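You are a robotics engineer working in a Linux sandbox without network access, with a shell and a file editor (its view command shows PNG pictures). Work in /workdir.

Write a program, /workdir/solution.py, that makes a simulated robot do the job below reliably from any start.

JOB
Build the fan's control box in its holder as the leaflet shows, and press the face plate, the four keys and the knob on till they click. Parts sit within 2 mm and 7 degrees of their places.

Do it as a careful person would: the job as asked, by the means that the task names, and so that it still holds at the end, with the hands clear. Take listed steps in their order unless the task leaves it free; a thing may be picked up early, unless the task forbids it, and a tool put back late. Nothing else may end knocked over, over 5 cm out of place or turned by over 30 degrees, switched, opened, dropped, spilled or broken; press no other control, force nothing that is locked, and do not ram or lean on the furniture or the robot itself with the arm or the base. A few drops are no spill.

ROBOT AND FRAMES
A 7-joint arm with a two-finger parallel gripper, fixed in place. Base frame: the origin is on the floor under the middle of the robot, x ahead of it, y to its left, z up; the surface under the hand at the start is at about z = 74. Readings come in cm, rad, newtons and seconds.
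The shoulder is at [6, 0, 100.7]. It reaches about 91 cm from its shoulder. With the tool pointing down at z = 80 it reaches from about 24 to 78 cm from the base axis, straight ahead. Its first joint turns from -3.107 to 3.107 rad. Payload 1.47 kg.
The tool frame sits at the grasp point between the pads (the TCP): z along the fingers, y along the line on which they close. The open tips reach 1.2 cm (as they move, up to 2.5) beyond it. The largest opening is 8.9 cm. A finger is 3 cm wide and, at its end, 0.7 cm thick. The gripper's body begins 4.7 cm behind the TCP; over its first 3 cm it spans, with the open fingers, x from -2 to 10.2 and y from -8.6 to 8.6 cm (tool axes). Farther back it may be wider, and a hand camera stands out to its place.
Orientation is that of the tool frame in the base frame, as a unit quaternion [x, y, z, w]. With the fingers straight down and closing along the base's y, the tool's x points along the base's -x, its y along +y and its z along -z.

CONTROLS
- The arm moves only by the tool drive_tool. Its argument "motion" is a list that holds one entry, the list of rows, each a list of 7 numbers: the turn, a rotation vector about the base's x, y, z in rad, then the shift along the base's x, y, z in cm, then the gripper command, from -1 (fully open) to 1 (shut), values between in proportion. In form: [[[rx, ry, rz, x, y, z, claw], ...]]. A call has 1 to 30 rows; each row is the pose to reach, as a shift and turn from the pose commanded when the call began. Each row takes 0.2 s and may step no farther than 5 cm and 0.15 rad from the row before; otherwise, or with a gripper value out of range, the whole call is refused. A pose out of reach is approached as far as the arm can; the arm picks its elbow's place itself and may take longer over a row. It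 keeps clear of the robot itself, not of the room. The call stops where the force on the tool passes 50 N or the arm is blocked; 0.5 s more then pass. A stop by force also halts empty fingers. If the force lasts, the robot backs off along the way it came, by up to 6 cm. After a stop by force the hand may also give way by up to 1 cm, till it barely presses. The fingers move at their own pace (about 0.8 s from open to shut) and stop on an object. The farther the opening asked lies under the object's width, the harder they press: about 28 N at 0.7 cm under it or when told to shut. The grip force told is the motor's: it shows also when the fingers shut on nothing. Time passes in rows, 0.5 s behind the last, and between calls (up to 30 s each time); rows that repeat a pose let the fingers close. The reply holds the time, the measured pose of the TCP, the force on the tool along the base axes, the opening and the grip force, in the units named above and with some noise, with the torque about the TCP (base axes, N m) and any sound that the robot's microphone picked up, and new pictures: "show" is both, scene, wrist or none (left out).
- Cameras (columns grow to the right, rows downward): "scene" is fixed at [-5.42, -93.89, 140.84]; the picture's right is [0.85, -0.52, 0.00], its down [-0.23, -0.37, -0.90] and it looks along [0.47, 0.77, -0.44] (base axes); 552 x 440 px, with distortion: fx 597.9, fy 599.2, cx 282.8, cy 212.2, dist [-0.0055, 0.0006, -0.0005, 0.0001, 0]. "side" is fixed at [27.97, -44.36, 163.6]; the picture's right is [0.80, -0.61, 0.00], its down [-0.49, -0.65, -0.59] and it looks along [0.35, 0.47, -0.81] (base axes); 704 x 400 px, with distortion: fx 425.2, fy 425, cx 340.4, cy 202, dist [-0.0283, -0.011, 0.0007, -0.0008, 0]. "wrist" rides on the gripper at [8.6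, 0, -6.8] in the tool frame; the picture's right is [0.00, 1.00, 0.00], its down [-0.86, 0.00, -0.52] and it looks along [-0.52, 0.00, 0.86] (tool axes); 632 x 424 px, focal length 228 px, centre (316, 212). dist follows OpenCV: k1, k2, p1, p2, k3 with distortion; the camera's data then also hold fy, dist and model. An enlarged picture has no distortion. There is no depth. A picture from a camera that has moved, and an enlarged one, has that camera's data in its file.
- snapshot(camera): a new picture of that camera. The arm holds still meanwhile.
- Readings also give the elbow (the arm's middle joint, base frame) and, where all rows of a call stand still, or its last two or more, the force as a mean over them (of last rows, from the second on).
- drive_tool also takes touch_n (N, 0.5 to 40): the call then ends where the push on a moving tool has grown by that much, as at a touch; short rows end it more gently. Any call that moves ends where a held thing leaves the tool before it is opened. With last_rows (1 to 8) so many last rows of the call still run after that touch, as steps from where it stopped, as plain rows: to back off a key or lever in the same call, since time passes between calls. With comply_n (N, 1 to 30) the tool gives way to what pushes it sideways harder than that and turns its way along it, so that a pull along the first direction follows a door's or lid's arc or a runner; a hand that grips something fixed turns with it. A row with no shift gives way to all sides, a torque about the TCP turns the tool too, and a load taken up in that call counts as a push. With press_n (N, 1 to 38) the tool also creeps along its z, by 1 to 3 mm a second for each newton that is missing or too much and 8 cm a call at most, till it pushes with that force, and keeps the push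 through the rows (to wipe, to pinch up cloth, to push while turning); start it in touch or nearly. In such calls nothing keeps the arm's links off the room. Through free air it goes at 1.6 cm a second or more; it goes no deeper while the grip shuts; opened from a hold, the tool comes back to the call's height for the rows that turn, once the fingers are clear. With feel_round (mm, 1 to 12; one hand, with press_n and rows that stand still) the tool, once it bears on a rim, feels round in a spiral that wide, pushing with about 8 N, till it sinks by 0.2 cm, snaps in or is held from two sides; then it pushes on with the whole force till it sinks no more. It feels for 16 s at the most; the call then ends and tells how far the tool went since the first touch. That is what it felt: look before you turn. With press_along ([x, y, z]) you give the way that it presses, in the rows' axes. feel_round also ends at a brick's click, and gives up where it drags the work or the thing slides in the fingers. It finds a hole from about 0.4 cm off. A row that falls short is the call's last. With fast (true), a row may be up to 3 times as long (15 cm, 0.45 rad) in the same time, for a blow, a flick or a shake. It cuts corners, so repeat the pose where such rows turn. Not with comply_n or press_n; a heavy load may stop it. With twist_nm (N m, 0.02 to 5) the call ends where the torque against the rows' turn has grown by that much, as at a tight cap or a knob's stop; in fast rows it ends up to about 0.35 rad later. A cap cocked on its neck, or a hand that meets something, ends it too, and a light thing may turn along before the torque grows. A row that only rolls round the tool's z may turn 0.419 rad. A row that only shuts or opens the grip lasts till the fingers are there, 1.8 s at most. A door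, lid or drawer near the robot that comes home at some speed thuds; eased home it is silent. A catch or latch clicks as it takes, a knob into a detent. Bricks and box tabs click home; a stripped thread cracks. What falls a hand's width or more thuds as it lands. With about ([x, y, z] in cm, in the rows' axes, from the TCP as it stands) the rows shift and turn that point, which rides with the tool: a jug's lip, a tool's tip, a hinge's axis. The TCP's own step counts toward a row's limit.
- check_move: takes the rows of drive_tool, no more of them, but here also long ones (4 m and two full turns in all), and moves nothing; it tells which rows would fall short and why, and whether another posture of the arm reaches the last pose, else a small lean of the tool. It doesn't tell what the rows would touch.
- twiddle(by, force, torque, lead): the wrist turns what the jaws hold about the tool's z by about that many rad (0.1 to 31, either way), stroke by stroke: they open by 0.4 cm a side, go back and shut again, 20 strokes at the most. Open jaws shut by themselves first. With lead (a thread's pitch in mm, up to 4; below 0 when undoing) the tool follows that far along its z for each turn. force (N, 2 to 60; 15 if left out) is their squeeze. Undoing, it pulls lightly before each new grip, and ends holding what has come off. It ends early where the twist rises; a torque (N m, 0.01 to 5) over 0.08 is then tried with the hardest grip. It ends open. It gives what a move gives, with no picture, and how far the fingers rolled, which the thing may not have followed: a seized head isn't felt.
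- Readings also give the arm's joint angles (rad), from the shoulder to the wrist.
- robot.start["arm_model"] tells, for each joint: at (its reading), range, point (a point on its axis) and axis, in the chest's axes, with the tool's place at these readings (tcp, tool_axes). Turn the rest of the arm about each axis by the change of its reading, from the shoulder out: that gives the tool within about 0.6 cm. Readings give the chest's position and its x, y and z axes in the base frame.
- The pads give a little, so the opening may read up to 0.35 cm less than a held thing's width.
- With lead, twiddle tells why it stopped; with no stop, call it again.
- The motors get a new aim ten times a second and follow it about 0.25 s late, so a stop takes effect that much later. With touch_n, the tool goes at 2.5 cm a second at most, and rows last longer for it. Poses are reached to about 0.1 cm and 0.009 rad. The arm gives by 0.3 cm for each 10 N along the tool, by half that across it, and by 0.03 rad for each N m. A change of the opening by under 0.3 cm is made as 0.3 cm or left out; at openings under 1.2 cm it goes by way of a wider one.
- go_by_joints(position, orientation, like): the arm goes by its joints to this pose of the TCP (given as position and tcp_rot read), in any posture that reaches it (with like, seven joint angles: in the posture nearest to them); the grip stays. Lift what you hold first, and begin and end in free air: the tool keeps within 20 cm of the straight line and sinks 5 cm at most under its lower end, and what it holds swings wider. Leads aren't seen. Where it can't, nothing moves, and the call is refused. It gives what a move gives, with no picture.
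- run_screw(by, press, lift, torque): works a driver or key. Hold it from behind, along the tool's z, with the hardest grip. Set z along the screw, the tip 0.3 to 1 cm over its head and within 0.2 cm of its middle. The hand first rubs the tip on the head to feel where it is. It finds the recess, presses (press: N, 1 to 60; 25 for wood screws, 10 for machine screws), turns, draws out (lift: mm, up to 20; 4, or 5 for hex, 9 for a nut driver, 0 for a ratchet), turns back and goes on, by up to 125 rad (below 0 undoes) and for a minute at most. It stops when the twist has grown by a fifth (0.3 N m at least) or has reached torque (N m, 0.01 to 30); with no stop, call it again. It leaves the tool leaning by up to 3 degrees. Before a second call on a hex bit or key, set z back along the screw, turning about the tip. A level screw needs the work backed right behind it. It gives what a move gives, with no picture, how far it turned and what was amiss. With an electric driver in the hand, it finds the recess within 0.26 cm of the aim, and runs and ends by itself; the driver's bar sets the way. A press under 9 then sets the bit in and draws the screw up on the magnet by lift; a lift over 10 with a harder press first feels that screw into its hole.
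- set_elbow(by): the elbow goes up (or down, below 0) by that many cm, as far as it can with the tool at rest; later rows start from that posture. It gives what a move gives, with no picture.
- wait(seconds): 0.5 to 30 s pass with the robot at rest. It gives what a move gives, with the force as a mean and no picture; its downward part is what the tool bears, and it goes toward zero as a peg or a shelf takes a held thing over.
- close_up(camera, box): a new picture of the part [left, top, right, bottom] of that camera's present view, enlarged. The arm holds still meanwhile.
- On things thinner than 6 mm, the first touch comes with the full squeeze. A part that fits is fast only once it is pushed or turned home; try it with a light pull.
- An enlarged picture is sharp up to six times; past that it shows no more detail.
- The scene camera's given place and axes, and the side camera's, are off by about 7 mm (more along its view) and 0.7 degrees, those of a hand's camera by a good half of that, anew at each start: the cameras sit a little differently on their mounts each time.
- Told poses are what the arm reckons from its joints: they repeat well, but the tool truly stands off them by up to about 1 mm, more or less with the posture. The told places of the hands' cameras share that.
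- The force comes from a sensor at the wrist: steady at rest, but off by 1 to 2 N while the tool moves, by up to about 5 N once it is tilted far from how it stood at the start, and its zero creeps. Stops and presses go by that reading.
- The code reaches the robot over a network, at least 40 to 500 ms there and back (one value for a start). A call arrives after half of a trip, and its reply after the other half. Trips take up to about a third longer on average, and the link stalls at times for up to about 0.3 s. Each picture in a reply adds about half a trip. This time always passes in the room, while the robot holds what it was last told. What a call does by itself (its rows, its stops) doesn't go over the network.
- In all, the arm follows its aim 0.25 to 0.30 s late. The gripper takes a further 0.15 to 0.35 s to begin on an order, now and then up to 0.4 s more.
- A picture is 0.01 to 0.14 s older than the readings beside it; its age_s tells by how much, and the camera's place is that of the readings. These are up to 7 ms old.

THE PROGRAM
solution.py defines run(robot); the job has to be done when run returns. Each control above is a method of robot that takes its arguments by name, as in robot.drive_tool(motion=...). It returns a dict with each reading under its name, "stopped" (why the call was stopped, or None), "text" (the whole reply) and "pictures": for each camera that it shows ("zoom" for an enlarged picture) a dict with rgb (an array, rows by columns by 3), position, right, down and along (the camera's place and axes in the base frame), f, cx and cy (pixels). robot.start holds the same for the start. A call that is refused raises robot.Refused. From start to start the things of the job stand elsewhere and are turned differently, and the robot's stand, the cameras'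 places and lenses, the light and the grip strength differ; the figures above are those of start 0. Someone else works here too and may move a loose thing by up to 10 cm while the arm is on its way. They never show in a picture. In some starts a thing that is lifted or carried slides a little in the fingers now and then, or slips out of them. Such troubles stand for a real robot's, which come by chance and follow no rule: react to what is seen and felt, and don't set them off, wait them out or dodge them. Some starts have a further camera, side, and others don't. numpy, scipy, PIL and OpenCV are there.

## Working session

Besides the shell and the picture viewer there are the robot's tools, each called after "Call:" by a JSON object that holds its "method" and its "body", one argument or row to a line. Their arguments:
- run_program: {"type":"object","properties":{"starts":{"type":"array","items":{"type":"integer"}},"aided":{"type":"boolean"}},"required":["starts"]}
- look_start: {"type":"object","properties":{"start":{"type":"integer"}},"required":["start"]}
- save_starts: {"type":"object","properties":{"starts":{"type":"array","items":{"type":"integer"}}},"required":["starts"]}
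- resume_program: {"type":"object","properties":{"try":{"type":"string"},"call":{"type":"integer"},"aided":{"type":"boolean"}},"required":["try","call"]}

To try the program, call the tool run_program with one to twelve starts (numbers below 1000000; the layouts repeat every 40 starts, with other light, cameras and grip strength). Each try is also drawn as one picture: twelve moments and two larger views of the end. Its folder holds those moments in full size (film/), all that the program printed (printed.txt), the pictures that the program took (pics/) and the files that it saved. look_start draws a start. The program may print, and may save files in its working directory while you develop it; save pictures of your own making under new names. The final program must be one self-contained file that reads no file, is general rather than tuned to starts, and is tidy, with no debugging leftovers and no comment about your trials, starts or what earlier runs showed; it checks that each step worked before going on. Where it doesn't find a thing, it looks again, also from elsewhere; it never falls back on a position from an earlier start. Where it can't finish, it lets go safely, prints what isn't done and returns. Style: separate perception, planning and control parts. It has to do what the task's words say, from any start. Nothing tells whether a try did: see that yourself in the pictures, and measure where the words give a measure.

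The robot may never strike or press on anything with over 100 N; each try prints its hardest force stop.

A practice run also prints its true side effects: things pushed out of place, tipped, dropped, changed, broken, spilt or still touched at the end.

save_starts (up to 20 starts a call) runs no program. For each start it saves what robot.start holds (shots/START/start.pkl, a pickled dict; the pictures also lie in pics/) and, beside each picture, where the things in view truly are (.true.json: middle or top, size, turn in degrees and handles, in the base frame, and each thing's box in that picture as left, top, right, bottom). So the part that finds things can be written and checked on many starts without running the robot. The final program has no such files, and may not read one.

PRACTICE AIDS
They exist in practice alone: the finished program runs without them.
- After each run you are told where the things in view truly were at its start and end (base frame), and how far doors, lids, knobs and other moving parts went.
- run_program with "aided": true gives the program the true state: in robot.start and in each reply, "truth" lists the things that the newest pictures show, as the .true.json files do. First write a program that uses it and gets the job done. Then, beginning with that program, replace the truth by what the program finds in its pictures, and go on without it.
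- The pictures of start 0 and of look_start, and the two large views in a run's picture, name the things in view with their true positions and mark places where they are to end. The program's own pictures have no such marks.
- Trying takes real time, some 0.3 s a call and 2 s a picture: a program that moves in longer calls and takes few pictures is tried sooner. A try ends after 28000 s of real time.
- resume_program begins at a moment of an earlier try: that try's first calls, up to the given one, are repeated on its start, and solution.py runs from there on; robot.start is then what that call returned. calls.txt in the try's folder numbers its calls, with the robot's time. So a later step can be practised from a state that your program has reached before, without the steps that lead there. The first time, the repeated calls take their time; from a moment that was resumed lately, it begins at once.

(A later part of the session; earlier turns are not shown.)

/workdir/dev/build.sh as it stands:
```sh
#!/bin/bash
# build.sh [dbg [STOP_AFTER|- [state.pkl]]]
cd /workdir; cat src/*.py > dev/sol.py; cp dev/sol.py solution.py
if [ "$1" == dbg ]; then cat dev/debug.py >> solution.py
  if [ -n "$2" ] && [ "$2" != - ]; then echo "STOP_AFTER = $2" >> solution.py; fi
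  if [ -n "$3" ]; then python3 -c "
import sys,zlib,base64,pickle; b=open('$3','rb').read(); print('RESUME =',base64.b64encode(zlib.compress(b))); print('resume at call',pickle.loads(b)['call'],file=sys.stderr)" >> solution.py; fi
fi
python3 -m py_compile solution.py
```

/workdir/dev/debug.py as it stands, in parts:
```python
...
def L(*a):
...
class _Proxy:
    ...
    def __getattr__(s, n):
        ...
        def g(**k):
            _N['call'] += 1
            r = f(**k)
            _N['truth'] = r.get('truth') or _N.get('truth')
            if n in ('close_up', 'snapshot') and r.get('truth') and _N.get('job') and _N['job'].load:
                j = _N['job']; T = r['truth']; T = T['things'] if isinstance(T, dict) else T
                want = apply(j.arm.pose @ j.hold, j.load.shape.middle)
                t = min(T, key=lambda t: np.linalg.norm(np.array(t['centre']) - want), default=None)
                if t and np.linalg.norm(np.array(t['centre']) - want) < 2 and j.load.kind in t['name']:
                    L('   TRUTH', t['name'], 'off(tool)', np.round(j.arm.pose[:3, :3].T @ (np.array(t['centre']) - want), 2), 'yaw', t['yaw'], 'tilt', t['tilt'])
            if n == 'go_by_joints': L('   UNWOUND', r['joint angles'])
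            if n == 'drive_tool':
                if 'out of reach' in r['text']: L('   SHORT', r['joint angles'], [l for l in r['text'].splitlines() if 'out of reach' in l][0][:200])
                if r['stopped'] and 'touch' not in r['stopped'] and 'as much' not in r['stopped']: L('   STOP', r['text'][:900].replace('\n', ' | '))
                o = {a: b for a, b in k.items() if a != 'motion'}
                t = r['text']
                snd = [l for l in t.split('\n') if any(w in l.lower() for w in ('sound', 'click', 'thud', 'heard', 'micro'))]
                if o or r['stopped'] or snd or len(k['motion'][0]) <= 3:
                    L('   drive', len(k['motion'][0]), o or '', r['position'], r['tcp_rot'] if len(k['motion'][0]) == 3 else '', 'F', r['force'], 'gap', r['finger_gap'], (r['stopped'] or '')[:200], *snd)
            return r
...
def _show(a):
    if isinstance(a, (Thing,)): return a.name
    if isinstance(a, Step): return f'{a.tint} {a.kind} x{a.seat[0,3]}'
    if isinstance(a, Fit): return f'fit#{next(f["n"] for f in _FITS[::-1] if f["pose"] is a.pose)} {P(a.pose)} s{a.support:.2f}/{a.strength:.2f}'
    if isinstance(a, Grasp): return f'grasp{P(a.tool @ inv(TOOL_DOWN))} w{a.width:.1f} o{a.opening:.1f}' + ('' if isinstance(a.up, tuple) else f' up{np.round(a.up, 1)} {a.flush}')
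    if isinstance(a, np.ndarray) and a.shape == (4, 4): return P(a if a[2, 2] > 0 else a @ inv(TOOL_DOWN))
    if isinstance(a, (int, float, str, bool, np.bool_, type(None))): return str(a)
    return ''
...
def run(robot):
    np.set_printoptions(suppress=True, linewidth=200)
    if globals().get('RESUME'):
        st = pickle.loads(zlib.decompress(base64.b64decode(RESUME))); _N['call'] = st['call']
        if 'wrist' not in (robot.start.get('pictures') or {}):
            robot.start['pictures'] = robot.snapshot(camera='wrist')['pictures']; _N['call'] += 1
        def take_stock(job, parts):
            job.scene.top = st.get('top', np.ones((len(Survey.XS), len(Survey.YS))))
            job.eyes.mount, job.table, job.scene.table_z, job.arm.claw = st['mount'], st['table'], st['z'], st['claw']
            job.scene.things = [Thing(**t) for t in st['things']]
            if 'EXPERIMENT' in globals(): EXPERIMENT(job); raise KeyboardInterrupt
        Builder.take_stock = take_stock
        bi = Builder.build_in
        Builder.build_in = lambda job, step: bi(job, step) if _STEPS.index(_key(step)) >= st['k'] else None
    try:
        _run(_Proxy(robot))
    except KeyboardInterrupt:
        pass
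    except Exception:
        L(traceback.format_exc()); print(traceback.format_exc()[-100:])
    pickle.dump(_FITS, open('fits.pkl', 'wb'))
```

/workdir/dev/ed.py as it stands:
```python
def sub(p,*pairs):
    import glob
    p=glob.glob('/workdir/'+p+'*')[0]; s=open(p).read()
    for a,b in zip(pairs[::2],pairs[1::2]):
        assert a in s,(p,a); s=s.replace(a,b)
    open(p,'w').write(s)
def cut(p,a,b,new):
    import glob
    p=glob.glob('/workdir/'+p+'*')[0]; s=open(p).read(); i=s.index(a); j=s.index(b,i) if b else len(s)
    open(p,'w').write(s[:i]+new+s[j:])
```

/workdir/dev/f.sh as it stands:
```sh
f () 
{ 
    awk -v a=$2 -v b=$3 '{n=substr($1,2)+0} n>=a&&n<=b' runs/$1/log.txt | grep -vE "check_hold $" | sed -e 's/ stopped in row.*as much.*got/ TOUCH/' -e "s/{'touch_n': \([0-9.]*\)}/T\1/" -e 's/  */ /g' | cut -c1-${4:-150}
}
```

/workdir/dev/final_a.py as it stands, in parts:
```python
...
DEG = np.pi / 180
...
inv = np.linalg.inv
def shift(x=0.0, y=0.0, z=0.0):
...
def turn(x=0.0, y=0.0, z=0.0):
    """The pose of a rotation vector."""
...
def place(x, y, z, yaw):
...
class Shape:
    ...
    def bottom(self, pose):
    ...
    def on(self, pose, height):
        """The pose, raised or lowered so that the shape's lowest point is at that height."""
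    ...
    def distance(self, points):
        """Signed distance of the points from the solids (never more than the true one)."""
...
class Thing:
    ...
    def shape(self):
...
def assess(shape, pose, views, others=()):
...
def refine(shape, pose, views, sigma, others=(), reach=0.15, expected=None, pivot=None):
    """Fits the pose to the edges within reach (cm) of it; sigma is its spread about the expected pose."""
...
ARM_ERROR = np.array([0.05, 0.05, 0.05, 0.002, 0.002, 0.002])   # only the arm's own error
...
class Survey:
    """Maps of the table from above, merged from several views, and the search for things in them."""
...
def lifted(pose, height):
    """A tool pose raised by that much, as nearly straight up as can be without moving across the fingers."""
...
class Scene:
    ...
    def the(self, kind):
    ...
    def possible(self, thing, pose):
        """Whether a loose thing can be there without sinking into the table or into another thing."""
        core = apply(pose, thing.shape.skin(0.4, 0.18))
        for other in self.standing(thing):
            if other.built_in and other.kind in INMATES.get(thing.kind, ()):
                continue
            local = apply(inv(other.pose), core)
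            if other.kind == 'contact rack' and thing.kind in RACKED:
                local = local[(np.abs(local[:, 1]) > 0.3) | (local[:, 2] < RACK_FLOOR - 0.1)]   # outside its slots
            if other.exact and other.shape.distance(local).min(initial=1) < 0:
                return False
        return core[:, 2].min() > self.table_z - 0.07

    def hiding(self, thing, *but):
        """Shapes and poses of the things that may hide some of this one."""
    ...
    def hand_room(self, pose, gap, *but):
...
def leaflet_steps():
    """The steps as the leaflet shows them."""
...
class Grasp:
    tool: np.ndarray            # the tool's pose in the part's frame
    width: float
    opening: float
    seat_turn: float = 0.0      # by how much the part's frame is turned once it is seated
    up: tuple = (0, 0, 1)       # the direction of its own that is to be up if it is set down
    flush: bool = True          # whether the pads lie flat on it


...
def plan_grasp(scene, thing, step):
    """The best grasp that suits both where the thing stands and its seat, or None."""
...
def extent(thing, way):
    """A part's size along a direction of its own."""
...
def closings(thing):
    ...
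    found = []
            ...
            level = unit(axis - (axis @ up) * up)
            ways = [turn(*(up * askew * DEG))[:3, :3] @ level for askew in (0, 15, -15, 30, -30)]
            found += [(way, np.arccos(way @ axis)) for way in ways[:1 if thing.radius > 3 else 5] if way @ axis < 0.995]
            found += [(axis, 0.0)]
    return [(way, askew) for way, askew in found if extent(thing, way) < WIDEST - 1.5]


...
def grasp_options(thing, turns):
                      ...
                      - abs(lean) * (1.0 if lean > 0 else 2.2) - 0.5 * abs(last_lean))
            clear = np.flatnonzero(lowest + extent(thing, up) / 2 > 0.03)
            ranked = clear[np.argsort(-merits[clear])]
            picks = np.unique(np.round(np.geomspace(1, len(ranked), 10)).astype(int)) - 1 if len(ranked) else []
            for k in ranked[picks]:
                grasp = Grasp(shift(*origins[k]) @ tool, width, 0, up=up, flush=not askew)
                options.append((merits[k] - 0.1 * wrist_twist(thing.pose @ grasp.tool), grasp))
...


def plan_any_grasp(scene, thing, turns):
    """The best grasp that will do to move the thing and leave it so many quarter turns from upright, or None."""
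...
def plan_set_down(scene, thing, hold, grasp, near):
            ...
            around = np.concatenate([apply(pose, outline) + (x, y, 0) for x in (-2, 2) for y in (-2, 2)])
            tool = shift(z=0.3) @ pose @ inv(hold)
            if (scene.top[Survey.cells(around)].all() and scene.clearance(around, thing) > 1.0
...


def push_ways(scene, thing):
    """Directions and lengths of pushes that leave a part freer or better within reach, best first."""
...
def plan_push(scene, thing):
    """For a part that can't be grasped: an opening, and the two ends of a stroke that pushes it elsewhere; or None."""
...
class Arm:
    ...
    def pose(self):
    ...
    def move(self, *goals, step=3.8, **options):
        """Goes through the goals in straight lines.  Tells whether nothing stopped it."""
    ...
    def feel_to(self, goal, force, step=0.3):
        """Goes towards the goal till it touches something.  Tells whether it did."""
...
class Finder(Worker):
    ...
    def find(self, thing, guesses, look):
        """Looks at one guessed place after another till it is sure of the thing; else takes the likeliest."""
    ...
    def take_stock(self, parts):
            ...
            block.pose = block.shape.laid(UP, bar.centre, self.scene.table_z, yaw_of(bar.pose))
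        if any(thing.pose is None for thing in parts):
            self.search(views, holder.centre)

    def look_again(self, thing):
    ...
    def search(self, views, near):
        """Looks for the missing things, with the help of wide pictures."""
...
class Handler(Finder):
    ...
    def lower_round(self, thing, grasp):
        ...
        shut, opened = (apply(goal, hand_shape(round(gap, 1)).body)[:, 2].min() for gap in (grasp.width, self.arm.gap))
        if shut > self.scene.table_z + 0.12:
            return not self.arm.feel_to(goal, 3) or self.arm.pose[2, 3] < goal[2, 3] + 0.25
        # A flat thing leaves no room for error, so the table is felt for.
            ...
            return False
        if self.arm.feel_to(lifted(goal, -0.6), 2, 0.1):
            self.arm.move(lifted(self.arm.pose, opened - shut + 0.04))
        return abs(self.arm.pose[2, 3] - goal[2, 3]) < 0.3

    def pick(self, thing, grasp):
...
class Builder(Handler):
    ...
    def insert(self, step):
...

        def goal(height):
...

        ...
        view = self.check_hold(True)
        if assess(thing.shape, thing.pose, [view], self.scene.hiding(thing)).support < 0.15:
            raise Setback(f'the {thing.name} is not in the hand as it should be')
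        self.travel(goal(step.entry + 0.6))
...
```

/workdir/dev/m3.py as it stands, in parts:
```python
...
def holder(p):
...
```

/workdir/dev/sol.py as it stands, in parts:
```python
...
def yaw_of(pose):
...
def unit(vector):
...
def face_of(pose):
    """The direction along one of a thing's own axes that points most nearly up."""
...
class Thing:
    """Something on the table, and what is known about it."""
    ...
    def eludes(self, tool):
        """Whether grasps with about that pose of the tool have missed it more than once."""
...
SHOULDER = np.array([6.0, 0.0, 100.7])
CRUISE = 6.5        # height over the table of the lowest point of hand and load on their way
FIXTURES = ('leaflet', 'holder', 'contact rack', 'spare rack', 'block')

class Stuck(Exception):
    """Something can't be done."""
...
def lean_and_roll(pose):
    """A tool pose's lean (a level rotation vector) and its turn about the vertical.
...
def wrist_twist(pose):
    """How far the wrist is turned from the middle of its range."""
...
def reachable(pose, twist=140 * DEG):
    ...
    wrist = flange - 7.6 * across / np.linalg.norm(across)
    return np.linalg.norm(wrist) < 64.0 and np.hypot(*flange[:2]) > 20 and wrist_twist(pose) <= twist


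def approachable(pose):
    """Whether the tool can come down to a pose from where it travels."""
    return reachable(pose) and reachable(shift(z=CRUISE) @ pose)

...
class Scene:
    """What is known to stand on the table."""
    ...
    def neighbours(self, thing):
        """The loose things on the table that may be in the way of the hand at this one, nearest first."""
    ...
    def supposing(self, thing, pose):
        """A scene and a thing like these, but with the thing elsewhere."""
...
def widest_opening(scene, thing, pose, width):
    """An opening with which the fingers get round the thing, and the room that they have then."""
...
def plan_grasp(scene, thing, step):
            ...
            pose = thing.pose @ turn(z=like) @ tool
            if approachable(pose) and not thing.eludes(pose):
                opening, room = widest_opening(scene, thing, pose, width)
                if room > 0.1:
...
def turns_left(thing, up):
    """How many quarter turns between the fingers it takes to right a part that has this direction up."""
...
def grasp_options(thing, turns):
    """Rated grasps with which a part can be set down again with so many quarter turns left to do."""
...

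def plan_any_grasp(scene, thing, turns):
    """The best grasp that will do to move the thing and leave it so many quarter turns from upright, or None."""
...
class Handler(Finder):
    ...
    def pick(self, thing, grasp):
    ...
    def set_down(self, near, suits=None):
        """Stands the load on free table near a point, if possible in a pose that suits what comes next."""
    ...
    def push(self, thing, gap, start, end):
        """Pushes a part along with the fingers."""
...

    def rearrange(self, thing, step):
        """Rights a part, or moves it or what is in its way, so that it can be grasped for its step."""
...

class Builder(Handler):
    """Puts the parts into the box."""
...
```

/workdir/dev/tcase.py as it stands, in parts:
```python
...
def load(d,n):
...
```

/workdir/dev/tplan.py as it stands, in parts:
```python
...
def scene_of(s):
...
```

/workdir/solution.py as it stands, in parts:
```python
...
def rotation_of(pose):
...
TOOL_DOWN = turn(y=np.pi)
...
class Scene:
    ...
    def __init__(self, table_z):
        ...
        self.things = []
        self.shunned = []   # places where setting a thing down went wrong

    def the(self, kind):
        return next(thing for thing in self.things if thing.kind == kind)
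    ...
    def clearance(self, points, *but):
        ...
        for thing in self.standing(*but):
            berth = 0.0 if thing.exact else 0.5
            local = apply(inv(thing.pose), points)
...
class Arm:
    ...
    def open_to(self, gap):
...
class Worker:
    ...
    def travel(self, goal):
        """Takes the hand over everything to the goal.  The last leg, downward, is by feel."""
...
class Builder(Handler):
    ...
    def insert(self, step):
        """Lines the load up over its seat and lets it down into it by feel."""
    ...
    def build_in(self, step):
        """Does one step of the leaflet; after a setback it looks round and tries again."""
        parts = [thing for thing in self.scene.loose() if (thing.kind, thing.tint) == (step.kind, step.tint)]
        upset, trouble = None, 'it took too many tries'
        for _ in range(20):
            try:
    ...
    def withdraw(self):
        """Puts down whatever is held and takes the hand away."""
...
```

```bash
cd /workdir/dev; cat > e1.py <<'E'
from ed import *
sub('src/40_',
"            if other.exact and other.shape.distance(local).min(initial=1) < 0:",
"            if other.exact and not other.doubtful and other.shape.distance(local).min(initial=1) < 0:",
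"    flush: bool = True          # whether the pads lie flat on it\n","",
"""            clear = np.flatnonzero(lowest + extent(thing, up) / 2 > 0.03)
""","""            # A part that comes to lie on its broadest face may be let go just above the table.
            spare = lowest + extent(thing, up) / 2 - 0.03
            merits += 4 * np.minimum(spare, 0)
            clear = np.flatnonzero(spare > (-0.28 if extent(thing, up) < shape.size.min() + 0.01 else 0))
""",
"Grasp(shift(*origins[k]) @ tool, width, 0, up=up, flush=not askew)","Grasp(shift(*origins[k]) @ tool, width, 0, up=up)",
"            tool = shift(z=0.3) @ pose @ inv(hold)","            tool = shift(z=0.6) @ pose @ inv(hold)",
"""            ways = [turn(*(up * askew * DEG))[:3, :3] @ level for askew in (0, 15, -15, 30, -30)]
            found += [(way, np.arccos(way @ axis)) for way in ways[:1 if thing.radius > 3 else 5] if way @ axis < 0.995]
""","""            askews = [0] if thing.radius > 3 else np.arange(-4, 5) * 8 * DEG
            ways = [turn(*(up * askew))[:3, :3] @ level for askew in askews]
            found += [(way, np.arccos(way @ axis)) for way in ways if way @ axis < 0.995]
""")
sub('src/60_',
"""        if any(thing.pose is None for thing in parts):
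            self.search(views, holder.centre)
""","""        for thing in parts:
            if thing.doubtful and thing.pose is not None:     # it may lean on something that was found after it
                self.find(thing, [thing.pose], self.study)
        if any(thing.pose is None for thing in parts):
            self.search(views, holder.centre)
""",
"""        if shut > self.scene.table_z + 0.12:
""","""        bottom = thing.shape.bottom(thing.pose)
        if shut > bottom + 0.12 or bottom > self.scene.table_z + 0.35:
""",
"""        if self.arm.feel_to(lifted(goal, -0.6), 2, 0.1):
            self.arm.move(lifted(self.arm.pose, opened - shut + 0.04))
        return abs(self.arm.pose[2, 3] - goal[2, 3]) < 0.3
""","""        if self.arm.feel_to(lifted(goal, -0.7), 2, 0.1):
            self.arm.move(lifted(self.arm.pose, opened - shut + 0.04))
        return -0.5 < self.arm.pose[2, 3] - goal[2, 3] < 0.3
""",
"""        if assess(thing.shape, thing.pose, [view], self.scene.hiding(thing)).support < 0.15:
""","""        if refine(thing.shape, thing.pose, [view], ARM_ERROR, self.scene.hiding(thing), 0.1).support < 0.3:
""")
E
python3 e1.py; sed -i 's/ {a.flush}//' debug.py; cd ..; dev/build.sh; cp dev/final_a.py solution.py; cd dev; python3 tb.py | head -4; python3 t28.py; cat > tb3.py <<'E'
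from tplan import *
sc=scene_of(21); sc.top=np.ones((len(Survey.XS),len(Survey.YS)),bool)
sc.the('leaflet').exact=False
sc.the('block').pose=place(72.44,-10.5,74,np.pi/2)
b=sc.the('bar'); b.pose=b.shape.on(place(73.7,-11.45,74,np.pi/2)@turn(x=33*DEG)@shift(*-b.shape.middle),74)
print(np.round(b.corners,2), sc.possible(b,b.pose))
st=[s for s in leaflet_steps() if s.kind=='bar'][0]
print(plan_grasp(sc,b,st))
g=plan_any_grasp(sc,b,0)
if g: p=b.pose@g.tool; print(np.round(p,2),g.width,g.opening,g.up,sc.hand_room(p,g.opening,b))
print(push_ways(sc,b)); print(plan_push(sc,b))
E
python3 tb3.py
```

```text
bar [1. 0. 0.] 0 62 31 31 31 (array([0.14, 0.  , 2.95]), array([-0.57,  0.  , -0.82]), np.float64(2.0), array([0., 0., 1.]))
bar [1. 0. 0.] 45 62 31 31 31 (array([0.14, 0.  , 2.95]), array([-0.57,  0.  , -0.82]), np.float64(2.0), array([0., 0., 1.]))
bar [1. 0. 0.] 90 62 62 62 62 (array([0.14, 0.  , 2.95]), array([-0.57,  0.  , -0.82]), np.float64(2.0), array([0., 0., 1.]))
bar [1. 0. 0.] 135 62 62 62 62 (array([ 0.14,  0.  , -2.55]), array([-0.57,  0.  ,  0.82]), np.float64(2.0), array([-0., -0., -1.]))
[79.   4.5 74. ] [ 16.   103.75] [-64.    75.75]
0 6600 58 -0.32 False False 2
15 6600 46 0.35 True False 2
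30 6600 40 -0.67 False False 2
45 6600 50 0.08 False False 2
60 6600 71 -1.01 False False 2
75 6600 68 -0.24 False False 2
90 6600 70 -0.02 False False 2
105 6600 49 0.65 True False 2
120 6600 43 -0.54 False False 2
135 6600 46 0.18 True False 2
150 6600 60 -1.11 False False 2
165 6600 58 -0.35 False False 2
[[ 74.43 -16.05  74.  ]
 [ 74.65 -16.05  74.34]
 [ 72.75 -16.05  75.09]
 [ 72.97 -16.05  75.42]
 [ 74.43  -6.85  74.  ]
 [ 74.65  -6.85  74.34]
 [ 72.75  -6.85  75.09]
 [ 72.97  -6.85  75.42]] True
None
[[ -0.    -1.     0.    73.7 ]
 [ -0.98   0.    -0.17 -16.18]
 [  0.17  -0.    -0.98  76.78]
 [  0.     0.     0.     1.  ]] 1.8951967498968587 3.2951967498968586 [0.         0.54463904 0.83867057] 0.40802472576016
[(array([ 1.0000000e+00, -2.4492936e-16,  0.0000000e+00]), np.int64(2))]
(4.4, array([[ 9.08913273e-01, -1.54053623e-02,  4.16700536e-01,
         7.14565184e+01],
       [ 1.54053623e-02, -9.97394514e-01, -7.04759401e-02,
        -8.45000000e+00],
       [ 4.16700536e-01,  7.04759401e-02, -9.06307787e-01,
         7.79099875e+01],
       [ 0.00000000e+00,  0.00000000e+00,  0.00000000e+00,
         1.00000000e+00]]), array([[ 9.08913273e-01, -1.54053623e-02,  4.16700536e-01,
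         7.38565184e+01],
       [ 1.54053623e-02, -9.97394514e-01, -7.04759401e-02,
        -8.45000000e+00],
       [ 4.16700536e-01,  7.04759401e-02, -9.06307787e-01,
         7.79099875e+01],
       [ 0.00000000e+00,  0.00000000e+00,  0.00000000e+00,
         1.00000000e+00]]))
```

```bash
cd /workdir/dev; cat > t28b.py <<'E'
from tplan import *
import sol
sc=scene_of(28); sc.top=np.ones((len(Survey.XS),len(Survey.YS)),bool)
sc.things=[t for t in sc.things if t.kind in FIXTURES]
sc.the('leaflet').exact=False
def mk(lim):
    def reachable(pose, twist=140 * DEG):
        flange = pose[:3, 3] - 24.7 * pose[:3, 2] - SHOULDER
        across = flange - (flange @ pose[:3, 2]) * pose[:3, 2]
        wrist = flange - 7.6 * across / np.linalg.norm(across)
        return np.linalg.norm(wrist) < lim and np.hypot(*flange[:2]) > 20 and wrist_twist(pose) <= twist
    return reachable
for lim in (64.0,64.3,64.6):
  sol.reachable=mk(lim); out=[]
  for yaw in range(0,180,20):
    key=Thing('key','blue',place(90.3,-23.4,74,yaw*DEG),True); sc.things.append(key)
    g=plan_any_grasp(sc,key,0); out.append(g and int(np.linalg.norm(lean_and_roll(key.pose@g.tool)[0])/DEG))
    sc.things.pop()
  print(lim,out)
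E
python3 t28b.py; cd ..; grep -l 'SHORT' runs/03[4-8]*/log.txt runs/042*/log.txt | wc -l; grep -h 'SHORT' runs/03[4-8]*/log.txt runs/042*/log.txt | cut -c1-230 | head -12
```

```text
64.0 [None, 59, None, None, None, 59, None, None, None]
64.3 [None, 59, None, None, None, 59, 59, None, None]
64.6 [59, 59, 59, None, 55, 59, 54, 59, None]
0
```

```bash
cd /workdir/dev; cat > e2.py <<'E'
from ed import *
sub('src/40_',
"""FIXTURES = (""","""STRETCH, UTMOST_STRETCH = 64.0, 64.6    # from shoulder to wrist: as a rule, and with the elbow all but straight
FIXTURES = (""",
"def reachable(pose, twist=140 * DEG):","def reachable(pose, twist=140 * DEG, stretch=STRETCH):",
"np.linalg.norm(wrist) < 64.0 and","np.linalg.norm(wrist) < stretch and",
"def approachable(pose):","def approachable(pose, stretch=STRETCH):",
"    return reachable(pose) and reachable(shift(z=CRUISE) @ pose)","    return reachable(pose, stretch=stretch) and reachable(shift(z=CRUISE) @ pose)",
"def plan_any_grasp(scene, thing, turns):","def plan_any_grasp(scene, thing, turns, stretch=STRETCH):",
"""        if approachable(pose) and not thing.eludes(pose):
            grasp.opening""","""        if approachable(pose, stretch) and not thing.eludes(pose):
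            grasp.opening""")
cut('src/60_',"    def rearrange(self","class Builder",'''    def move_part(self, thing, step, stretch):
        """Grasps a part and sets it down as near to upright and ready for its step as can be.  Tells whether it could."""
        for turns in range(turns_left(thing, face_of(thing.pose)) + 1):
            if grasp := plan_any_grasp(self.scene, thing, turns, stretch):
                self.pick(thing, grasp)
                self.set_down(thing.centre, lambda scene, moved: plan_any_grasp(scene, moved, turns - 1) if turns
                              else plan_grasp(scene, moved, step))
                return True
        return False

    def rearrange(self, thing, step):
        """Rights a part, or moves it or what is in its way, so that it can be grasped for its step."""
        # A bar that leans on its long edge would roll up between the pads, so it is rather pushed flat.
        if thing.kind == 'bar' and abs(thing.pose[2, 1]) > 0.4 and (stroke := plan_push(self.scene, thing)):
            self.push(thing, *stroke)
            return
        if self.move_part(thing, step, STRETCH):
            return
        now, stroke = turns_left(thing, face_of(thing.pose)), plan_push(self.scene, thing)
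        for other in self.scene.neighbours(thing):
            grasp = plan_any_grasp(self.scene, other, turns_left(other, face_of(other.pose)))
            if grasp and (not stroke or plan_any_grasp(self.scene.supposing(other, None)[0], thing, now)):
                self.pick(other, grasp)
                self.set_down(other.centre + 15 * unit(other.centre - thing.centre))
                return
        if stroke:
            self.push(thing, *stroke)
        elif not self.move_part(thing, step, UTMOST_STRETCH):
            raise Stuck(f'the {thing.name} cannot be grasped where it lies')


''')
E
python3 e2.py; cd ..; awk 'length>120' src/*.py; dev/build.sh dbg 14 runs/042_start28/state13.pkl
```

```text
        """Grasps a part and sets it down as near to upright and ready for its step as can be.  Tells whether it could."""
resume at call 533
```

Call:
{"method": "resume_program", "body": {
  "try": "040_start28",
  "call": 449,
  "aided": true
}}

```text
start 28: the program ran to its end; ended at 984 s after 26 calls; force stops 0; side effects: none; picture: runs/043_start28/film.png
truly, at the start (base frame, cm): cream switch case middle [53.7, 29.3, 74.8], turned -91.0 degrees; black key stem middle [63.4, -10.3, 76.0], turned 90.0 degrees; black key stem middle [55.0, -39.4, 76.0], turned 88.0 degrees; black key stem middle [63.5, -6.1, 76.0], turned 86.0 degrees; black key stem middle [44.3, -16.0, 76.0], turned 65.0 degrees; orange pilot lamp middle [66.8, -22.4, 75.7], turned 60.0 degrees; steel latch bar middle [67.5, -2.9, 75.1], turned -90.0 degrees; copper speed contact middle [58.5, -14.0, 75.5], turned -90.0 degrees; copper speed contact middle [58.5, -17.0, 75.5], turned -90.0 degrees; copper speed contact middle [58.5, -20.0, 75.5], turned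 -90.0 degrees; brass contact rail middle [58.5, -27.3, 75.5], turned -90.0 degrees; clockwork timer middle [41.9, 7.3, 76.1], turned -127.0 degrees; grey face plate middle [63.1, 28.8, 74.8], turned -100.0 degrees; red push key middle [68.2, 13.2, 74.7], turned -170.0 degrees; white push key middle [41.4, -2.9, 74.7], turned -38.0 degrees; yellow push key middle [72.0, -8.0, 74.7], turned -1.0 degrees
truly, at the end (base frame, cm): cream switch case middle [56.1, 3.1, 75.8], turned -90.0 degrees; black key stem middle [56.0, 7.2, 77.4], turned 180.0 degrees; black key stem middle [56.0, 4.8, 77.4], turned -180.0 degrees; black key stem middle [56.0, 9.7, 77.4], turned 180.0 degrees; black key stem middle [56.0, 2.4, 77.4], turned -180.0 degrees; orange pilot lamp middle [56.1, 0.6, 77.1], turned 170.0 degrees; steel latch bar middle [56.0, 6.0, 76.8], turned 90.0 degrees; copper speed contact middle [54.3, 2.5, 76.5], turned -90.0 degrees; copper speed contact middle [54.3, 4.8, 76.5], turned -90.0 degrees; copper speed contact middle [54.3, 7.3, 76.5], turned -90.0 degrees; brass contact rail middle [57.9, 6.1, 76.5], turned 90.0 degrees; clockwork timer middle [56.1, -2.8, 77.4], turned -47.0 degrees; grey face plate middle [56.1, 3.1, 77.5], turned -90.0 degrees; red push key middle [68.2, 13.2, 74.7], turned -170.0 degrees; white push key middle [41.4, -2.9, 74.7], turned -38.0 degrees; yellow push key middle [72.0, -8.0, 74.7], turned -1.0 degrees
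SKIP key the blue key cannot be grasped where it lies
```

```bash
cd /workdir; . dev/f.sh; f 043_start28 0 9999 170; cd dev; cat > t28c.py <<'E'
from tplan import *
import pickle
st=pickle.load(open('../runs/043_start28/state14.pkl','rb'))
sc=Scene(st['z']); sc.top=st['top']; sc.things=[Thing(**t) for t in st['things']]
key=[t for t in sc.things if t.tint=='blue'][0]; print(key.centre,yaw_of(key.pose)/DEG,sc.the('leaflet').pose[:3,3],yaw_of(sc.the('leaflet').pose)/DEG)
opts=grasp_options(key,0); ok=[g for g in opts if approachable(key.pose@g.tool,64.6)]
r=sorted([(round(widest_opening(sc,key,key.pose@g.tool,g.width)[1],2),round(g.width,1),int(np.linalg.norm(lean_and_roll(key.pose@g.tool)[0])/DEG),int(np.arctan2(*(key.pose@g.tool)[1::-1,2])/DEG)) for g in ok])[::-1]
print(len(ok),r[:20])
E
python3 t28c.py
```

```text
[534] build_in blue key x0.6
[534] rearrange blue key blue key x0.6
[534] move_part blue key blue key x0.6 64.0
[534] pick blue key grasp(0.698,0.311,2.968|24.00 t-12.2,27.4) w3.2 o3.9 up[-0. 0. 1.]
[535] drive 1 [84.4, -24.33, 79.9] F [-0.5, 0.3, 0.4] gap 3.89 
[535] look_over blue key (84.663,-24.291,76.885|172.89 t-3.7,-29.8)
[537] fit#0 look_over key v[537] (85.221,-24.735,73.917|148.89) s0.00/0.00
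[537] = look_over False
[538] drive 1 [80.26, -23.74, 83.29] F [-0.3, 0.3, 0.7] gap 3.89 
[539] ! pick Setback the blue key is not where it was
[539] ! move_part Setback the blue key is not where it was
[539] ! rearrange Setback the blue key is not where it was
[540] drive 1 [80.27, -23.75, 86.26] F [-0.1, 0.2, 0.7] gap 0.61 
[546] recheck 
[546] search 
[546] find blue key 
[546] = find False
[546] find blue key 
[546] study blue key (85.421,-24.385,73.917|148.89)
[552] fallen None [548, 550, 552]
[552] = study 0.0
[552] study blue key (90.500,-23.750,73.917|-120.00)
[558] drive 3 T5 [85.64, -28.24, 83.19] [0.937, -0.127, 0.322, 0.046] F [-0.1, 0.3, 0.8] gap 0.61 
[559] fit#92 fallen blue key c[ 90.5 -23.8 74.6] up[-0. 0. 1.] s0.86 true[-18.5 15.8 0.1] tilt 0
[559] = study 0.8566141622244413
[559] = find True
[559] rearrange blue key blue key x0.6
[559] move_part blue key blue key x0.6 64.0
[559] = move_part False
[559] move_part blue key blue key x0.6 64.6
[559] = move_part False
[559] ! rearrange Stuck the blue key cannot be grasped where it lies
[559] ! build_in Stuck the blue key cannot be grasped where it lies
[559] STATE 14 call 559 cpu 37 t 983.4 MB 186
[ 90.50914099 -23.78734944  74.65706231] -34.627495185936844 [78.          5.75       73.91700649] -91.5
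80 [(np.float64(-0.15), np.float64(3.3), 60, -2), (np.float64(-0.15), np.float64(3.3), 55, -2), (np.float64(-0.15), np.float64(3.3), 55, -2), (np.float64(-0.15), np.float64(3.3), 50, -2), (np.float64(-0.15), np.float64(3.3), 50, -2), (np.float64(-0.15), np.float64(3.3), 50, -2), (np.float64(-0.15), np.float64(3.3), 50, -2), (np.float64(-0.16), np.float64(3.3), 60, -2), (np.float64(-0.16), np.float64(3.3), 60, -2), (np.float64(-0.16), np.float64(3.3), 60, -2), (np.float64(-0.16), np.float64(3.3), 60, -2), (np.float64(-0.16), np.float64(3.3), 55, -2), (np.float64(-0.16), np.float64(3.3), 55, -2), (np.float64(-0.16), np.float64(3.3), 55, -2), (np.float64(-0.16), np.float64(3.3), 55, -2), (np.float64(-0.17), np.float64(3.3), 55, -2), (np.float64(-0.18), np.float64(3.3), 60, -2), (np.float64(-0.18), np.float64(3.3), 60, -2), (np.float64(-0.18), np.float64(3.3), 60, -2), (np.float64(-0.18), np.float64(3.3), 55, -2)]
```

```bash
cd /workdir; python3 - <<'E'
import sys; sys.path.insert(0,'dev')
from ed import *
sub('src/60_','"""Grasps a part and sets it down as near to upright and ready for its step as can be.  Tells whether it could."""','"""Grasps a part and sets it down as nearly upright as can be.  Tells whether there was a grasp for that."""')
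E
dev/build.sh dbg 14 runs/043_start28/state14.pkl; cat >> solution.py <<'E'
def EXPERIMENT(job):
    job.scene.the('leaflet').pose = shift(y=0.5) @ job.scene.the('leaflet').pose
    job.build_in(leaflet_steps()[13])
    job.withdraw()
E
sed -i "s/if _STEPS.index(_key(step)) >= st\['k'\] else None/if _STEPS.index(_key(step)) >= st['k'] or 'EXPERIMENT' in globals() else None/" solution.py
```

```text
resume at call 559
```

Call:
{"method": "resume_program", "body": {
  "try": "040_start28",
  "call": 449,
  "aided": true
}}

```text
start 28: the program ran to its end; ended at 1029 s after 51 calls; force stops 0; side effects: none; picture: runs/044_start28/film.png
truly, at the start (base frame, cm): cream switch case middle [53.7, 29.3, 74.8], turned -91.0 degrees; black key stem middle [63.4, -10.3, 76.0], turned 90.0 degrees; black key stem middle [55.0, -39.4, 76.0], turned 88.0 degrees; black key stem middle [63.5, -6.1, 76.0], turned 86.0 degrees; black key stem middle [44.3, -16.0, 76.0], turned 65.0 degrees; orange pilot lamp middle [66.8, -22.4, 75.7], turned 60.0 degrees; steel latch bar middle [67.5, -2.9, 75.1], turned -90.0 degrees; copper speed contact middle [58.5, -14.0, 75.5], turned -90.0 degrees; copper speed contact middle [58.5, -17.0, 75.5], turned -90.0 degrees; copper speed contact middle [58.5, -20.0, 75.5], turned -90.0 degrees; brass contact rail middle [58.5, -27.3, 75.5], turned -90.0 degrees; clockwork timer middle [41.9, 7.3, 76.1], turned -127.0 degrees; grey face plate middle [63.1, 28.8, 74.8], turned -100.0 degrees; red push key middle [68.2, 13.2, 74.7], turned -170.0 degrees; white push key middle [41.4, -2.9, 74.7], turned -38.0 degrees; yellow push key middle [72.0, -8.0, 74.7], turned -1.0 degrees
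truly, at the end (base frame, cm): cream switch case middle [56.1, 3.0, 75.8], turned -90.0 degrees; black key stem middle [56.0, 7.2, 77.4], turned -180.0 degrees; black key stem middle [56.0, 4.8, 77.4], turned -180.0 degrees; black key stem middle [56.0, 9.6, 77.4], turned -180.0 degrees; black key stem middle [56.0, 2.4, 77.4], turned 180.0 degrees; orange pilot lamp middle [56.1, 0.5, 77.1], turned 170.0 degrees; steel latch bar middle [56.0, 6.0, 76.8], turned 90.0 degrees; clockwork timer middle [56.1, -2.8, 77.4], turned -47.0 degrees; grey face plate middle [56.1, 3.0, 77.5], turned -90.0 degrees; red push key middle [68.2, 13.2, 74.7], turned -170.0 degrees; white push key middle [41.4, -2.9, 74.7], turned -38.0 degrees; yellow push key middle [72.0, -8.0, 74.7], turned -1.0 degrees; blue push key middle [56.1, 2.4, 79.4], turned 90.0 degrees; fluted timer knob middle [66.5, 6.7, 74.8], turned 97.0 degrees; leaflet middle [87.8, 5.4, 87.3], turned -91.0 degrees
```

```bash
cd /workdir; . dev/f.sh; f $(ls runs | tail -1) 0 9999 170 | head -70
```

```text
[560] build_in blue key x0.6
[560] rearrange blue key blue key x0.6
[560] move_part blue key blue key x0.6 64.0
[560] pick blue key grasp(-1.45,-0.90,2.76| up[-0.82 0. 0.57] z[-0.69 -0.43 0.57]) w3.3 o4.0 up[-0. 0. 1.]
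[561] drive 1 [84.4, -24.32, 79.9] F [-0.5, 0.3, 0.3] gap 4.0 
[561] look_over blue key (88.81,-23.71,76.67| up[-0.82 -0. 0.57] z[-0.82 0.04 0.57])
[563] fit#0 look_over key v[563] (90.557,-23.692,73.917|-33.99) s0.91/0.91
[565] drive 11 T5 [88.76, -23.73, 78.67] F [-0.5, 0.7, 0.6] gap 4.0 
[566] fit#1 pinpoint key v[563, 566] (90.551,-23.725,73.810|-34.23 t0.0,-0.5) s0.55/0.69
[566] fit#2 pinpoint key v[563, 566] (90.556,-23.691,73.896|-34.02) s0.53/0.72
[566] = look_over True
[566] lower_round blue key grasp(-1.45,-0.90,2.76| up[-0.82 0. 0.57] z[-0.69 -0.43 0.57]) w3.3 o4.0 up[-0. 0. 1.]
[567] drive 3 [88.84, -23.62, 78.63] [0.887, -0.015, 0.462, 0.01] F [-0.8, 0.8, 0.5] gap 4.0 
[568] drive 7 T3 [88.84, -23.63, 77.17] F [-0.7, 1.0, 0.8] gap 4.0 
[569] drive 15 T2 [88.91, -23.61, 76.55] F [-0.4, 1.0, 0.9] gap 4.0 TOUCH
[570] drive 3 [88.87, -23.63, 76.67] [0.887, -0.017, 0.462, 0.005] F [-0.7, 0.8, 0.7] gap 4.0 
[570] = lower_round True
[571] drive 1 [88.88, -23.62, 76.68] F [-0.4, 0.5, 1.5] gap 3.24 
[572] fit#3 pick key v[572] (1.33,-0.01,-2.98| up[-0.69 -0.43 0.58] z[-0.82 -0. 0.58]) s0.97/0.97
[573] set_down 
[575] drive 22 T5 [65.12, -16.57, 78.7] F [0.1, 0.8, 1.1] gap 2.59 
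[576] TRUTH blue push key off(tool) [0.36 0.07 0.76] yaw -32.0 tilt 7
[576] fit#4 follow_slide key v[576] (1.34,-0.00,-4.17| up[-0.69 -0.43 0.58] z[-0.82 -0. 0.58]) s0.31/0.27
[576] SLIDE key [-0.01 0. 1.2 ] 0.1
[577] drive 3 [64.28, -16.12, 79.41] [0.862, -0.216, 0.445, 0.109] F [0.1, 0.9, 0.9] gap 2.59 
[578] drive 26 T2 [64.2, -16.15, 77.09] F [0.2, 0.6, 1.6] gap 2.59 TOUCH
[579] drive 1 [64.2, -16.15, 77.08] F [0.1, 0.6, 1.0] gap 3.82 
[580] look_again blue key
[580] inspect blue key (66.510,-17.382,73.917|-59.95)
[582] fit#8 recognise blue key (66.252,-17.333,73.917|-35.08) s0.91/0.91
[582] = inspect 0.9146675157948809
[582] = look_again 0.9146675157948809
[582] = move_part True
[582] pick blue key grasp(0.400,-0.000,3.033|180.00) w2.6 o4.0
[583] drive 1 [59.76, -15.47, 85.36] F [0.1, -0.1, 0.5] gap 4.07 
[583] look_over blue key (66.579,-17.563,76.950|144.92)
[585] fit#9 look_over key v[585] (66.205,-17.335,73.917|-33.06) s0.81/0.81
[587] drive 11 T5 [66.64, -17.63, 78.43] F [-0.1, -0.3, 0.9] gap 4.07 
[588] fit#10 pinpoint key v[585, 588] (66.274,-17.290,73.923|-33.06 t-0.1,-1.6) s0.98/0.96
[588] fit#11 pinpoint key v[585, 588] (66.239,-17.284,73.909|-32.93) s0.84/0.89
[588] = look_over True
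[588] lower_round blue key grasp(0.400,-0.000,3.033|180.00) w2.6 o4.0
[589] drive 3 [66.44, -17.45, 78.4] [0.959, -0.285, 0.01, -0.004] F [0.0, -0.1, 0.7] gap 4.07 
[590] drive 7 T3 [66.58, -17.52, 76.97] F [-0.1, -0.1, 1.0] gap 4.07 
[590] = lower_round True
[591] drive 1 [66.58, -17.52, 76.97] F [-0.1, -0.1, 1.0] gap 2.59 
[592] fit#12 pick key v[592] (0.477,-0.006,-3.036|179.93 t0.0,-0.1) s0.88/0.86
[593] insert blue key x0.6
[595] TRUTH blue push key off(tool) [ 0.01 0.1 -0.08] yaw 89.0 tilt 2
[595] fit#13 follow_slide key v[595] (0.475,0.002,-2.973|179.87 t0.0,-1.2) s0.79/0.75
[595] fit#14 insert key v[595] (62.971,2.377,80.893|89.60 t0.3,0.2) s0.87/0.87
[597] drive 3 T5 [55.9, 2.89, 82.94] [0.709, 0.705, 0.004, 0.0] F [-0.2, -0.4, 0.6] gap 2.59 
[598] TRUTH blue push key off(tool) [ 0.07 0.1 -0.06] yaw 90.0 tilt 2
[598] fit#15 follow_slide key v[598] (0.429,-0.004,-2.985|179.85 t0.0,-0.2) s0.73/0.72
[598] fit#16 locate_base plate v[598] (56.051,3.004,76.522|-89.99) s0.94/0.94
[599] drive 3 [56.07, 2.9, 82.72] [0.706, 0.708, 0.0, 0.0] F [-0.2, -0.3, 0.9] gap 2.59 
[600] drive 12 T6 [56.04, 2.87, 81.67] F [-1.0, -0.1, 2.2] gap 2.59 TOUCH
[601] drive 1 [56.04, 2.87, 81.67] F [-0.1, -0.2, 0.9] gap 3.2 
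[602] in_seat blue key x0.6 blue key 0.75
[603] fit#17 locate_base plate v[603] (56.037,2.967,76.522|-89.95) s0.97/0.97
[603] fit#18 offset_seen key v[603] (56.079,2.389,78.682|89.88) s0.94/0.94
[603] SEAT key True [0.04 0. 0.1 ] 0.94
[605] fit#19 locate_base plate v[605] (55.996,2.992,76.523|-89.98) s0.95/0.94
[605] fit#20 offset_seen key v[605] (56.011,2.377,78.662|89.60) s0.82/0.82
[605] SEAT key True [ 0. -0.04 0.1 ] 0.82
[605] = in_seat True
[605] press blue key x0.6 blue key
[606] drive 1 [48.97, 2.05, 85.14] F [-0.4, -0.1, 0.8] gap 0.0 
[608] drive 28 T12 [55.99, 2.41, 82.49] F [0.1, -0.2, 1.0] gap 0.0 TOUCH heard: snap
[609] drive 3 [55.92, 2.28, 83.07] [1.0, 0.0, 0.001, 0.0] F [-0.2, -0.2, 0.5] gap 0.0 
```

```bash
cd /workdir/dev; cat > e3.py <<'E'
from ed import *
sub('src/40_',
"def plan_any_grasp(scene, thing, turns, stretch=STRETCH):","def plan_any_grasp(scene, thing, turns):",
"        if approachable(pose, stretch) and not thing.eludes(pose):","        if approachable(pose, STRETCH if scene.wary else UTMOST_STRETCH) and not thing.eludes(pose):",
"""        self.shunned = []   # places where setting a thing down went wrong
""","""        self.shunned = []   # places where setting a thing down went wrong
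        self.wary = True    # whether plans keep wider margins than they must
""",
"            berth = 0.0 if thing.exact else 0.5","            berth = 0.5 if self.wary and not thing.exact else 0.0")
cut('src/60_',"    def move_part(self","class Builder",'''    def rearrange(self, thing, step):
        """Rights a part, or moves it or what is in its way, so that it can be grasped for its step."""
        # A bar that leans on its long edge would roll up between the pads, so it is rather pushed flat.
        if thing.kind == 'bar' and abs(thing.pose[2, 1]) > 0.4 and (stroke := plan_push(self.scene, thing)):
            self.push(thing, *stroke)
            return
        now = turns_left(thing, face_of(thing.pose))
        for turns in range(now + 1):
            if grasp := plan_any_grasp(self.scene, thing, turns):
                self.pick(thing, grasp)
                self.set_down(thing.centre, lambda scene, moved: plan_any_grasp(scene, moved, turns - 1) if turns
                              else plan_grasp(scene, moved, step))
                return
        stroke = plan_push(self.scene, thing)
        for other in self.scene.neighbours(thing):
            grasp = plan_any_grasp(self.scene, other, turns_left(other, face_of(other.pose)))
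            if grasp and (not stroke or plan_any_grasp(self.scene.supposing(other, None)[0], thing, now)):
                self.pick(other, grasp)
                self.set_down(other.centre + 15 * unit(other.centre - thing.centre))
                return
        if stroke:
            self.push(thing, *stroke)
        elif self.scene.wary:
            self.scene.wary = False
        else:
            raise Stuck(f'the {thing.name} cannot be grasped where it lies')


''')
sub('src/60_',"""        upset, trouble = None, 'it took too many tries'
""","""        upset, trouble, self.scene.wary = None, 'it took too many tries', True
""")
E
python3 e3.py; cd ..; dev/build.sh dbg 15 runs/043_start28/state14.pkl; cat >> solution.py <<'E'
def EXPERIMENT(job):
    job.build_in(leaflet_steps()[13])
    job.arm.open_to(3.0)
    for ang, lean in ((-24, 55), (-28, 35), (-26, 10)):
        a = ang * DEG
        pose = lambda r: shift(6 + r * np.cos(a), r * np.sin(a), 77.6) @ turn(z=a + np.pi) @ TOOL_DOWN @ turn(y=lean * DEG)
        r = max(r for r in np.arange(60, 95, 0.02) if reachable(pose(r), stretch=UTMOST_STRETCH))
        try:
            job.travel(shift(z=2) @ pose(r)); t = job.arm.feel_to(pose(r), 3)
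            L('REACH', lean, r, t, np.round((job.arm.pose - pose(r))[:3, 3], 2), np.round(rotation_of(job.arm.pose @ inv(pose(r))) / DEG, 1), job.arm.reply['joint angles'])
            job.arm.move(lifted(job.arm.pose, 3), step=1.5)
        except Setback as e:
            L('REACH fail', lean, e)
    job.withdraw()
E
sed -i "s/if _STEPS.index(_key(step)) >= st\['k'\] else None/if _STEPS.index(_key(step)) >= st['k'] or 'EXPERIMENT' in globals() else None/" solution.py
```

```text
resume at call 559
```

Call:
{"method": "resume_program", "body": {
  "try": "040_start28",
  "call": 449,
  "aided": true
}}

```text
start 28: the program ran to its end; ended at 1071 s after 65 calls; force stops 0; side effects: none; picture: runs/045_start28/film.png
truly, at the start (base frame, cm): cream switch case middle [53.7, 29.3, 74.8], turned -91.0 degrees; black key stem middle [63.4, -10.3, 76.0], turned 90.0 degrees; black key stem middle [55.0, -39.4, 76.0], turned 88.0 degrees; black key stem middle [63.5, -6.1, 76.0], turned 86.0 degrees; black key stem middle [44.3, -16.0, 76.0], turned 65.0 degrees; orange pilot lamp middle [66.8, -22.4, 75.7], turned 60.0 degrees; steel latch bar middle [67.5, -2.9, 75.1], turned -90.0 degrees; copper speed contact middle [58.5, -14.0, 75.5], turned -90.0 degrees; copper speed contact middle [58.5, -17.0, 75.5], turned -90.0 degrees; copper speed contact middle [58.5, -20.0, 75.5], turned -90.0 degrees; brass contact rail middle [58.5, -27.3, 75.5], turned -90.0 degrees; clockwork timer middle [41.9, 7.3, 76.1], turned -127.0 degrees; grey face plate middle [63.1, 28.8, 74.8], turned -100.0 degrees; red push key middle [68.2, 13.2, 74.7], turned -170.0 degrees; white push key middle [41.4, -2.9, 74.7], turned -38.0 degrees; yellow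 push key middle [72.0, -8.0, 74.7], turned -1.0 degrees
truly, at the end (base frame, cm): cream switch case middle [56.1, 3.0, 75.8], turned -90.0 degrees; black key stem middle [56.0, 7.2, 77.4], turned 180.0 degrees; black key stem middle [56.0, 4.8, 77.4], turned -180.0 degrees; black key stem middle [56.0, 9.6, 77.4], turned 180.0 degrees; black key stem middle [56.0, 2.4, 77.4], turned 180.0 degrees; orange pilot lamp middle [56.1, 0.6, 77.1], turned 170.0 degrees; steel latch bar middle [56.0, 6.0, 76.8], turned 90.0 degrees; clockwork timer middle [56.1, -2.8, 77.4], turned -47.0 degrees; grey face plate middle [56.1, 3.0, 77.5], turned -90.0 degrees; red push key middle [68.2, 13.2, 74.7], turned -170.0 degrees; white push key middle [41.4, -2.9, 74.7], turned -38.0 degrees; yellow push key middle [72.0, -8.0, 74.7], turned -1.0 degrees; blue push key middle [56.1, 2.4, 79.4], turned 90.0 degrees; fluted timer knob middle [66.5, 6.7, 74.8], turned 97.0 degrees
```

```bash
cd /workdir; . dev/f.sh; f $(ls runs | tail -1) 0 9999 190 | grep -E 'rearrange|REACH|SHORT| ! |pick |snap|STATE|Trace'
```

```text
[560] rearrange blue key blue key x0.6
[560] rearrange blue key blue key x0.6
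[560] pick blue key grasp(-1.08,-0.67,2.84| up[-0.77 0. 0.64] z[-0.65 -0.41 0.64]) w3.3 o4.0 up[-0. 0. 1.]
[572] fit#3 pick key v[572] (1.38,0.03,-2.80| up[-0.65 -0.41 0.64] z[-0.77 0. 0.64]) s0.78/0.77
[582] pick blue key grasp(-0.400,0.000,3.033|0.00) w2.6 o4.0
[592] fit#12 pick key v[592] (0.354,-0.019,-2.962|0.01 t-0.0,-0.1) s0.89/0.83
[608] drive 28 T12 [55.9, 2.49, 82.49] F [-0.7, -0.3, 1.8] gap 0.0 TOUCH heard: snap
[610] STATE 14 call 610 cpu 6 t 1031.7 MB 153
[614] REACH 55 87.38000000000429 False [-0.04 -0.07 0. ] [-0. -0.1 0.3] [-0.382, 1.536, -0.07, 0.574, 0.241, 0.072, -0.166]
[618] REACH 35 84.58000000000385 False [ 0.02 -0.01 0.05] [0.3 0.2 0.4] [-0.442, 1.422, -0.152, 0.553, 0.216, 0.569, -0.082]
[622] REACH 10 76.36000000000256 False [-0. -0.03 0.02] [-0.1 0.1 0. ] [-0.394, 1.309, -0.195, 0.565, 0.204, 1.103, -0.052]
```

```bash
cd /workdir; sed -i "s/^            _N\['call'\] += 1$/            _N['call'] += 1\n            if _N['call'] > globals().get('CAP', 9999): raise KeyboardInterrupt/" dev/debug.py; dev/build.sh dbg 10; printf "DROPS = {'rail': 1.0, 'bar': 0.6}\nCAP = 900\n" >> solution.py
```

```text
(no output)
```

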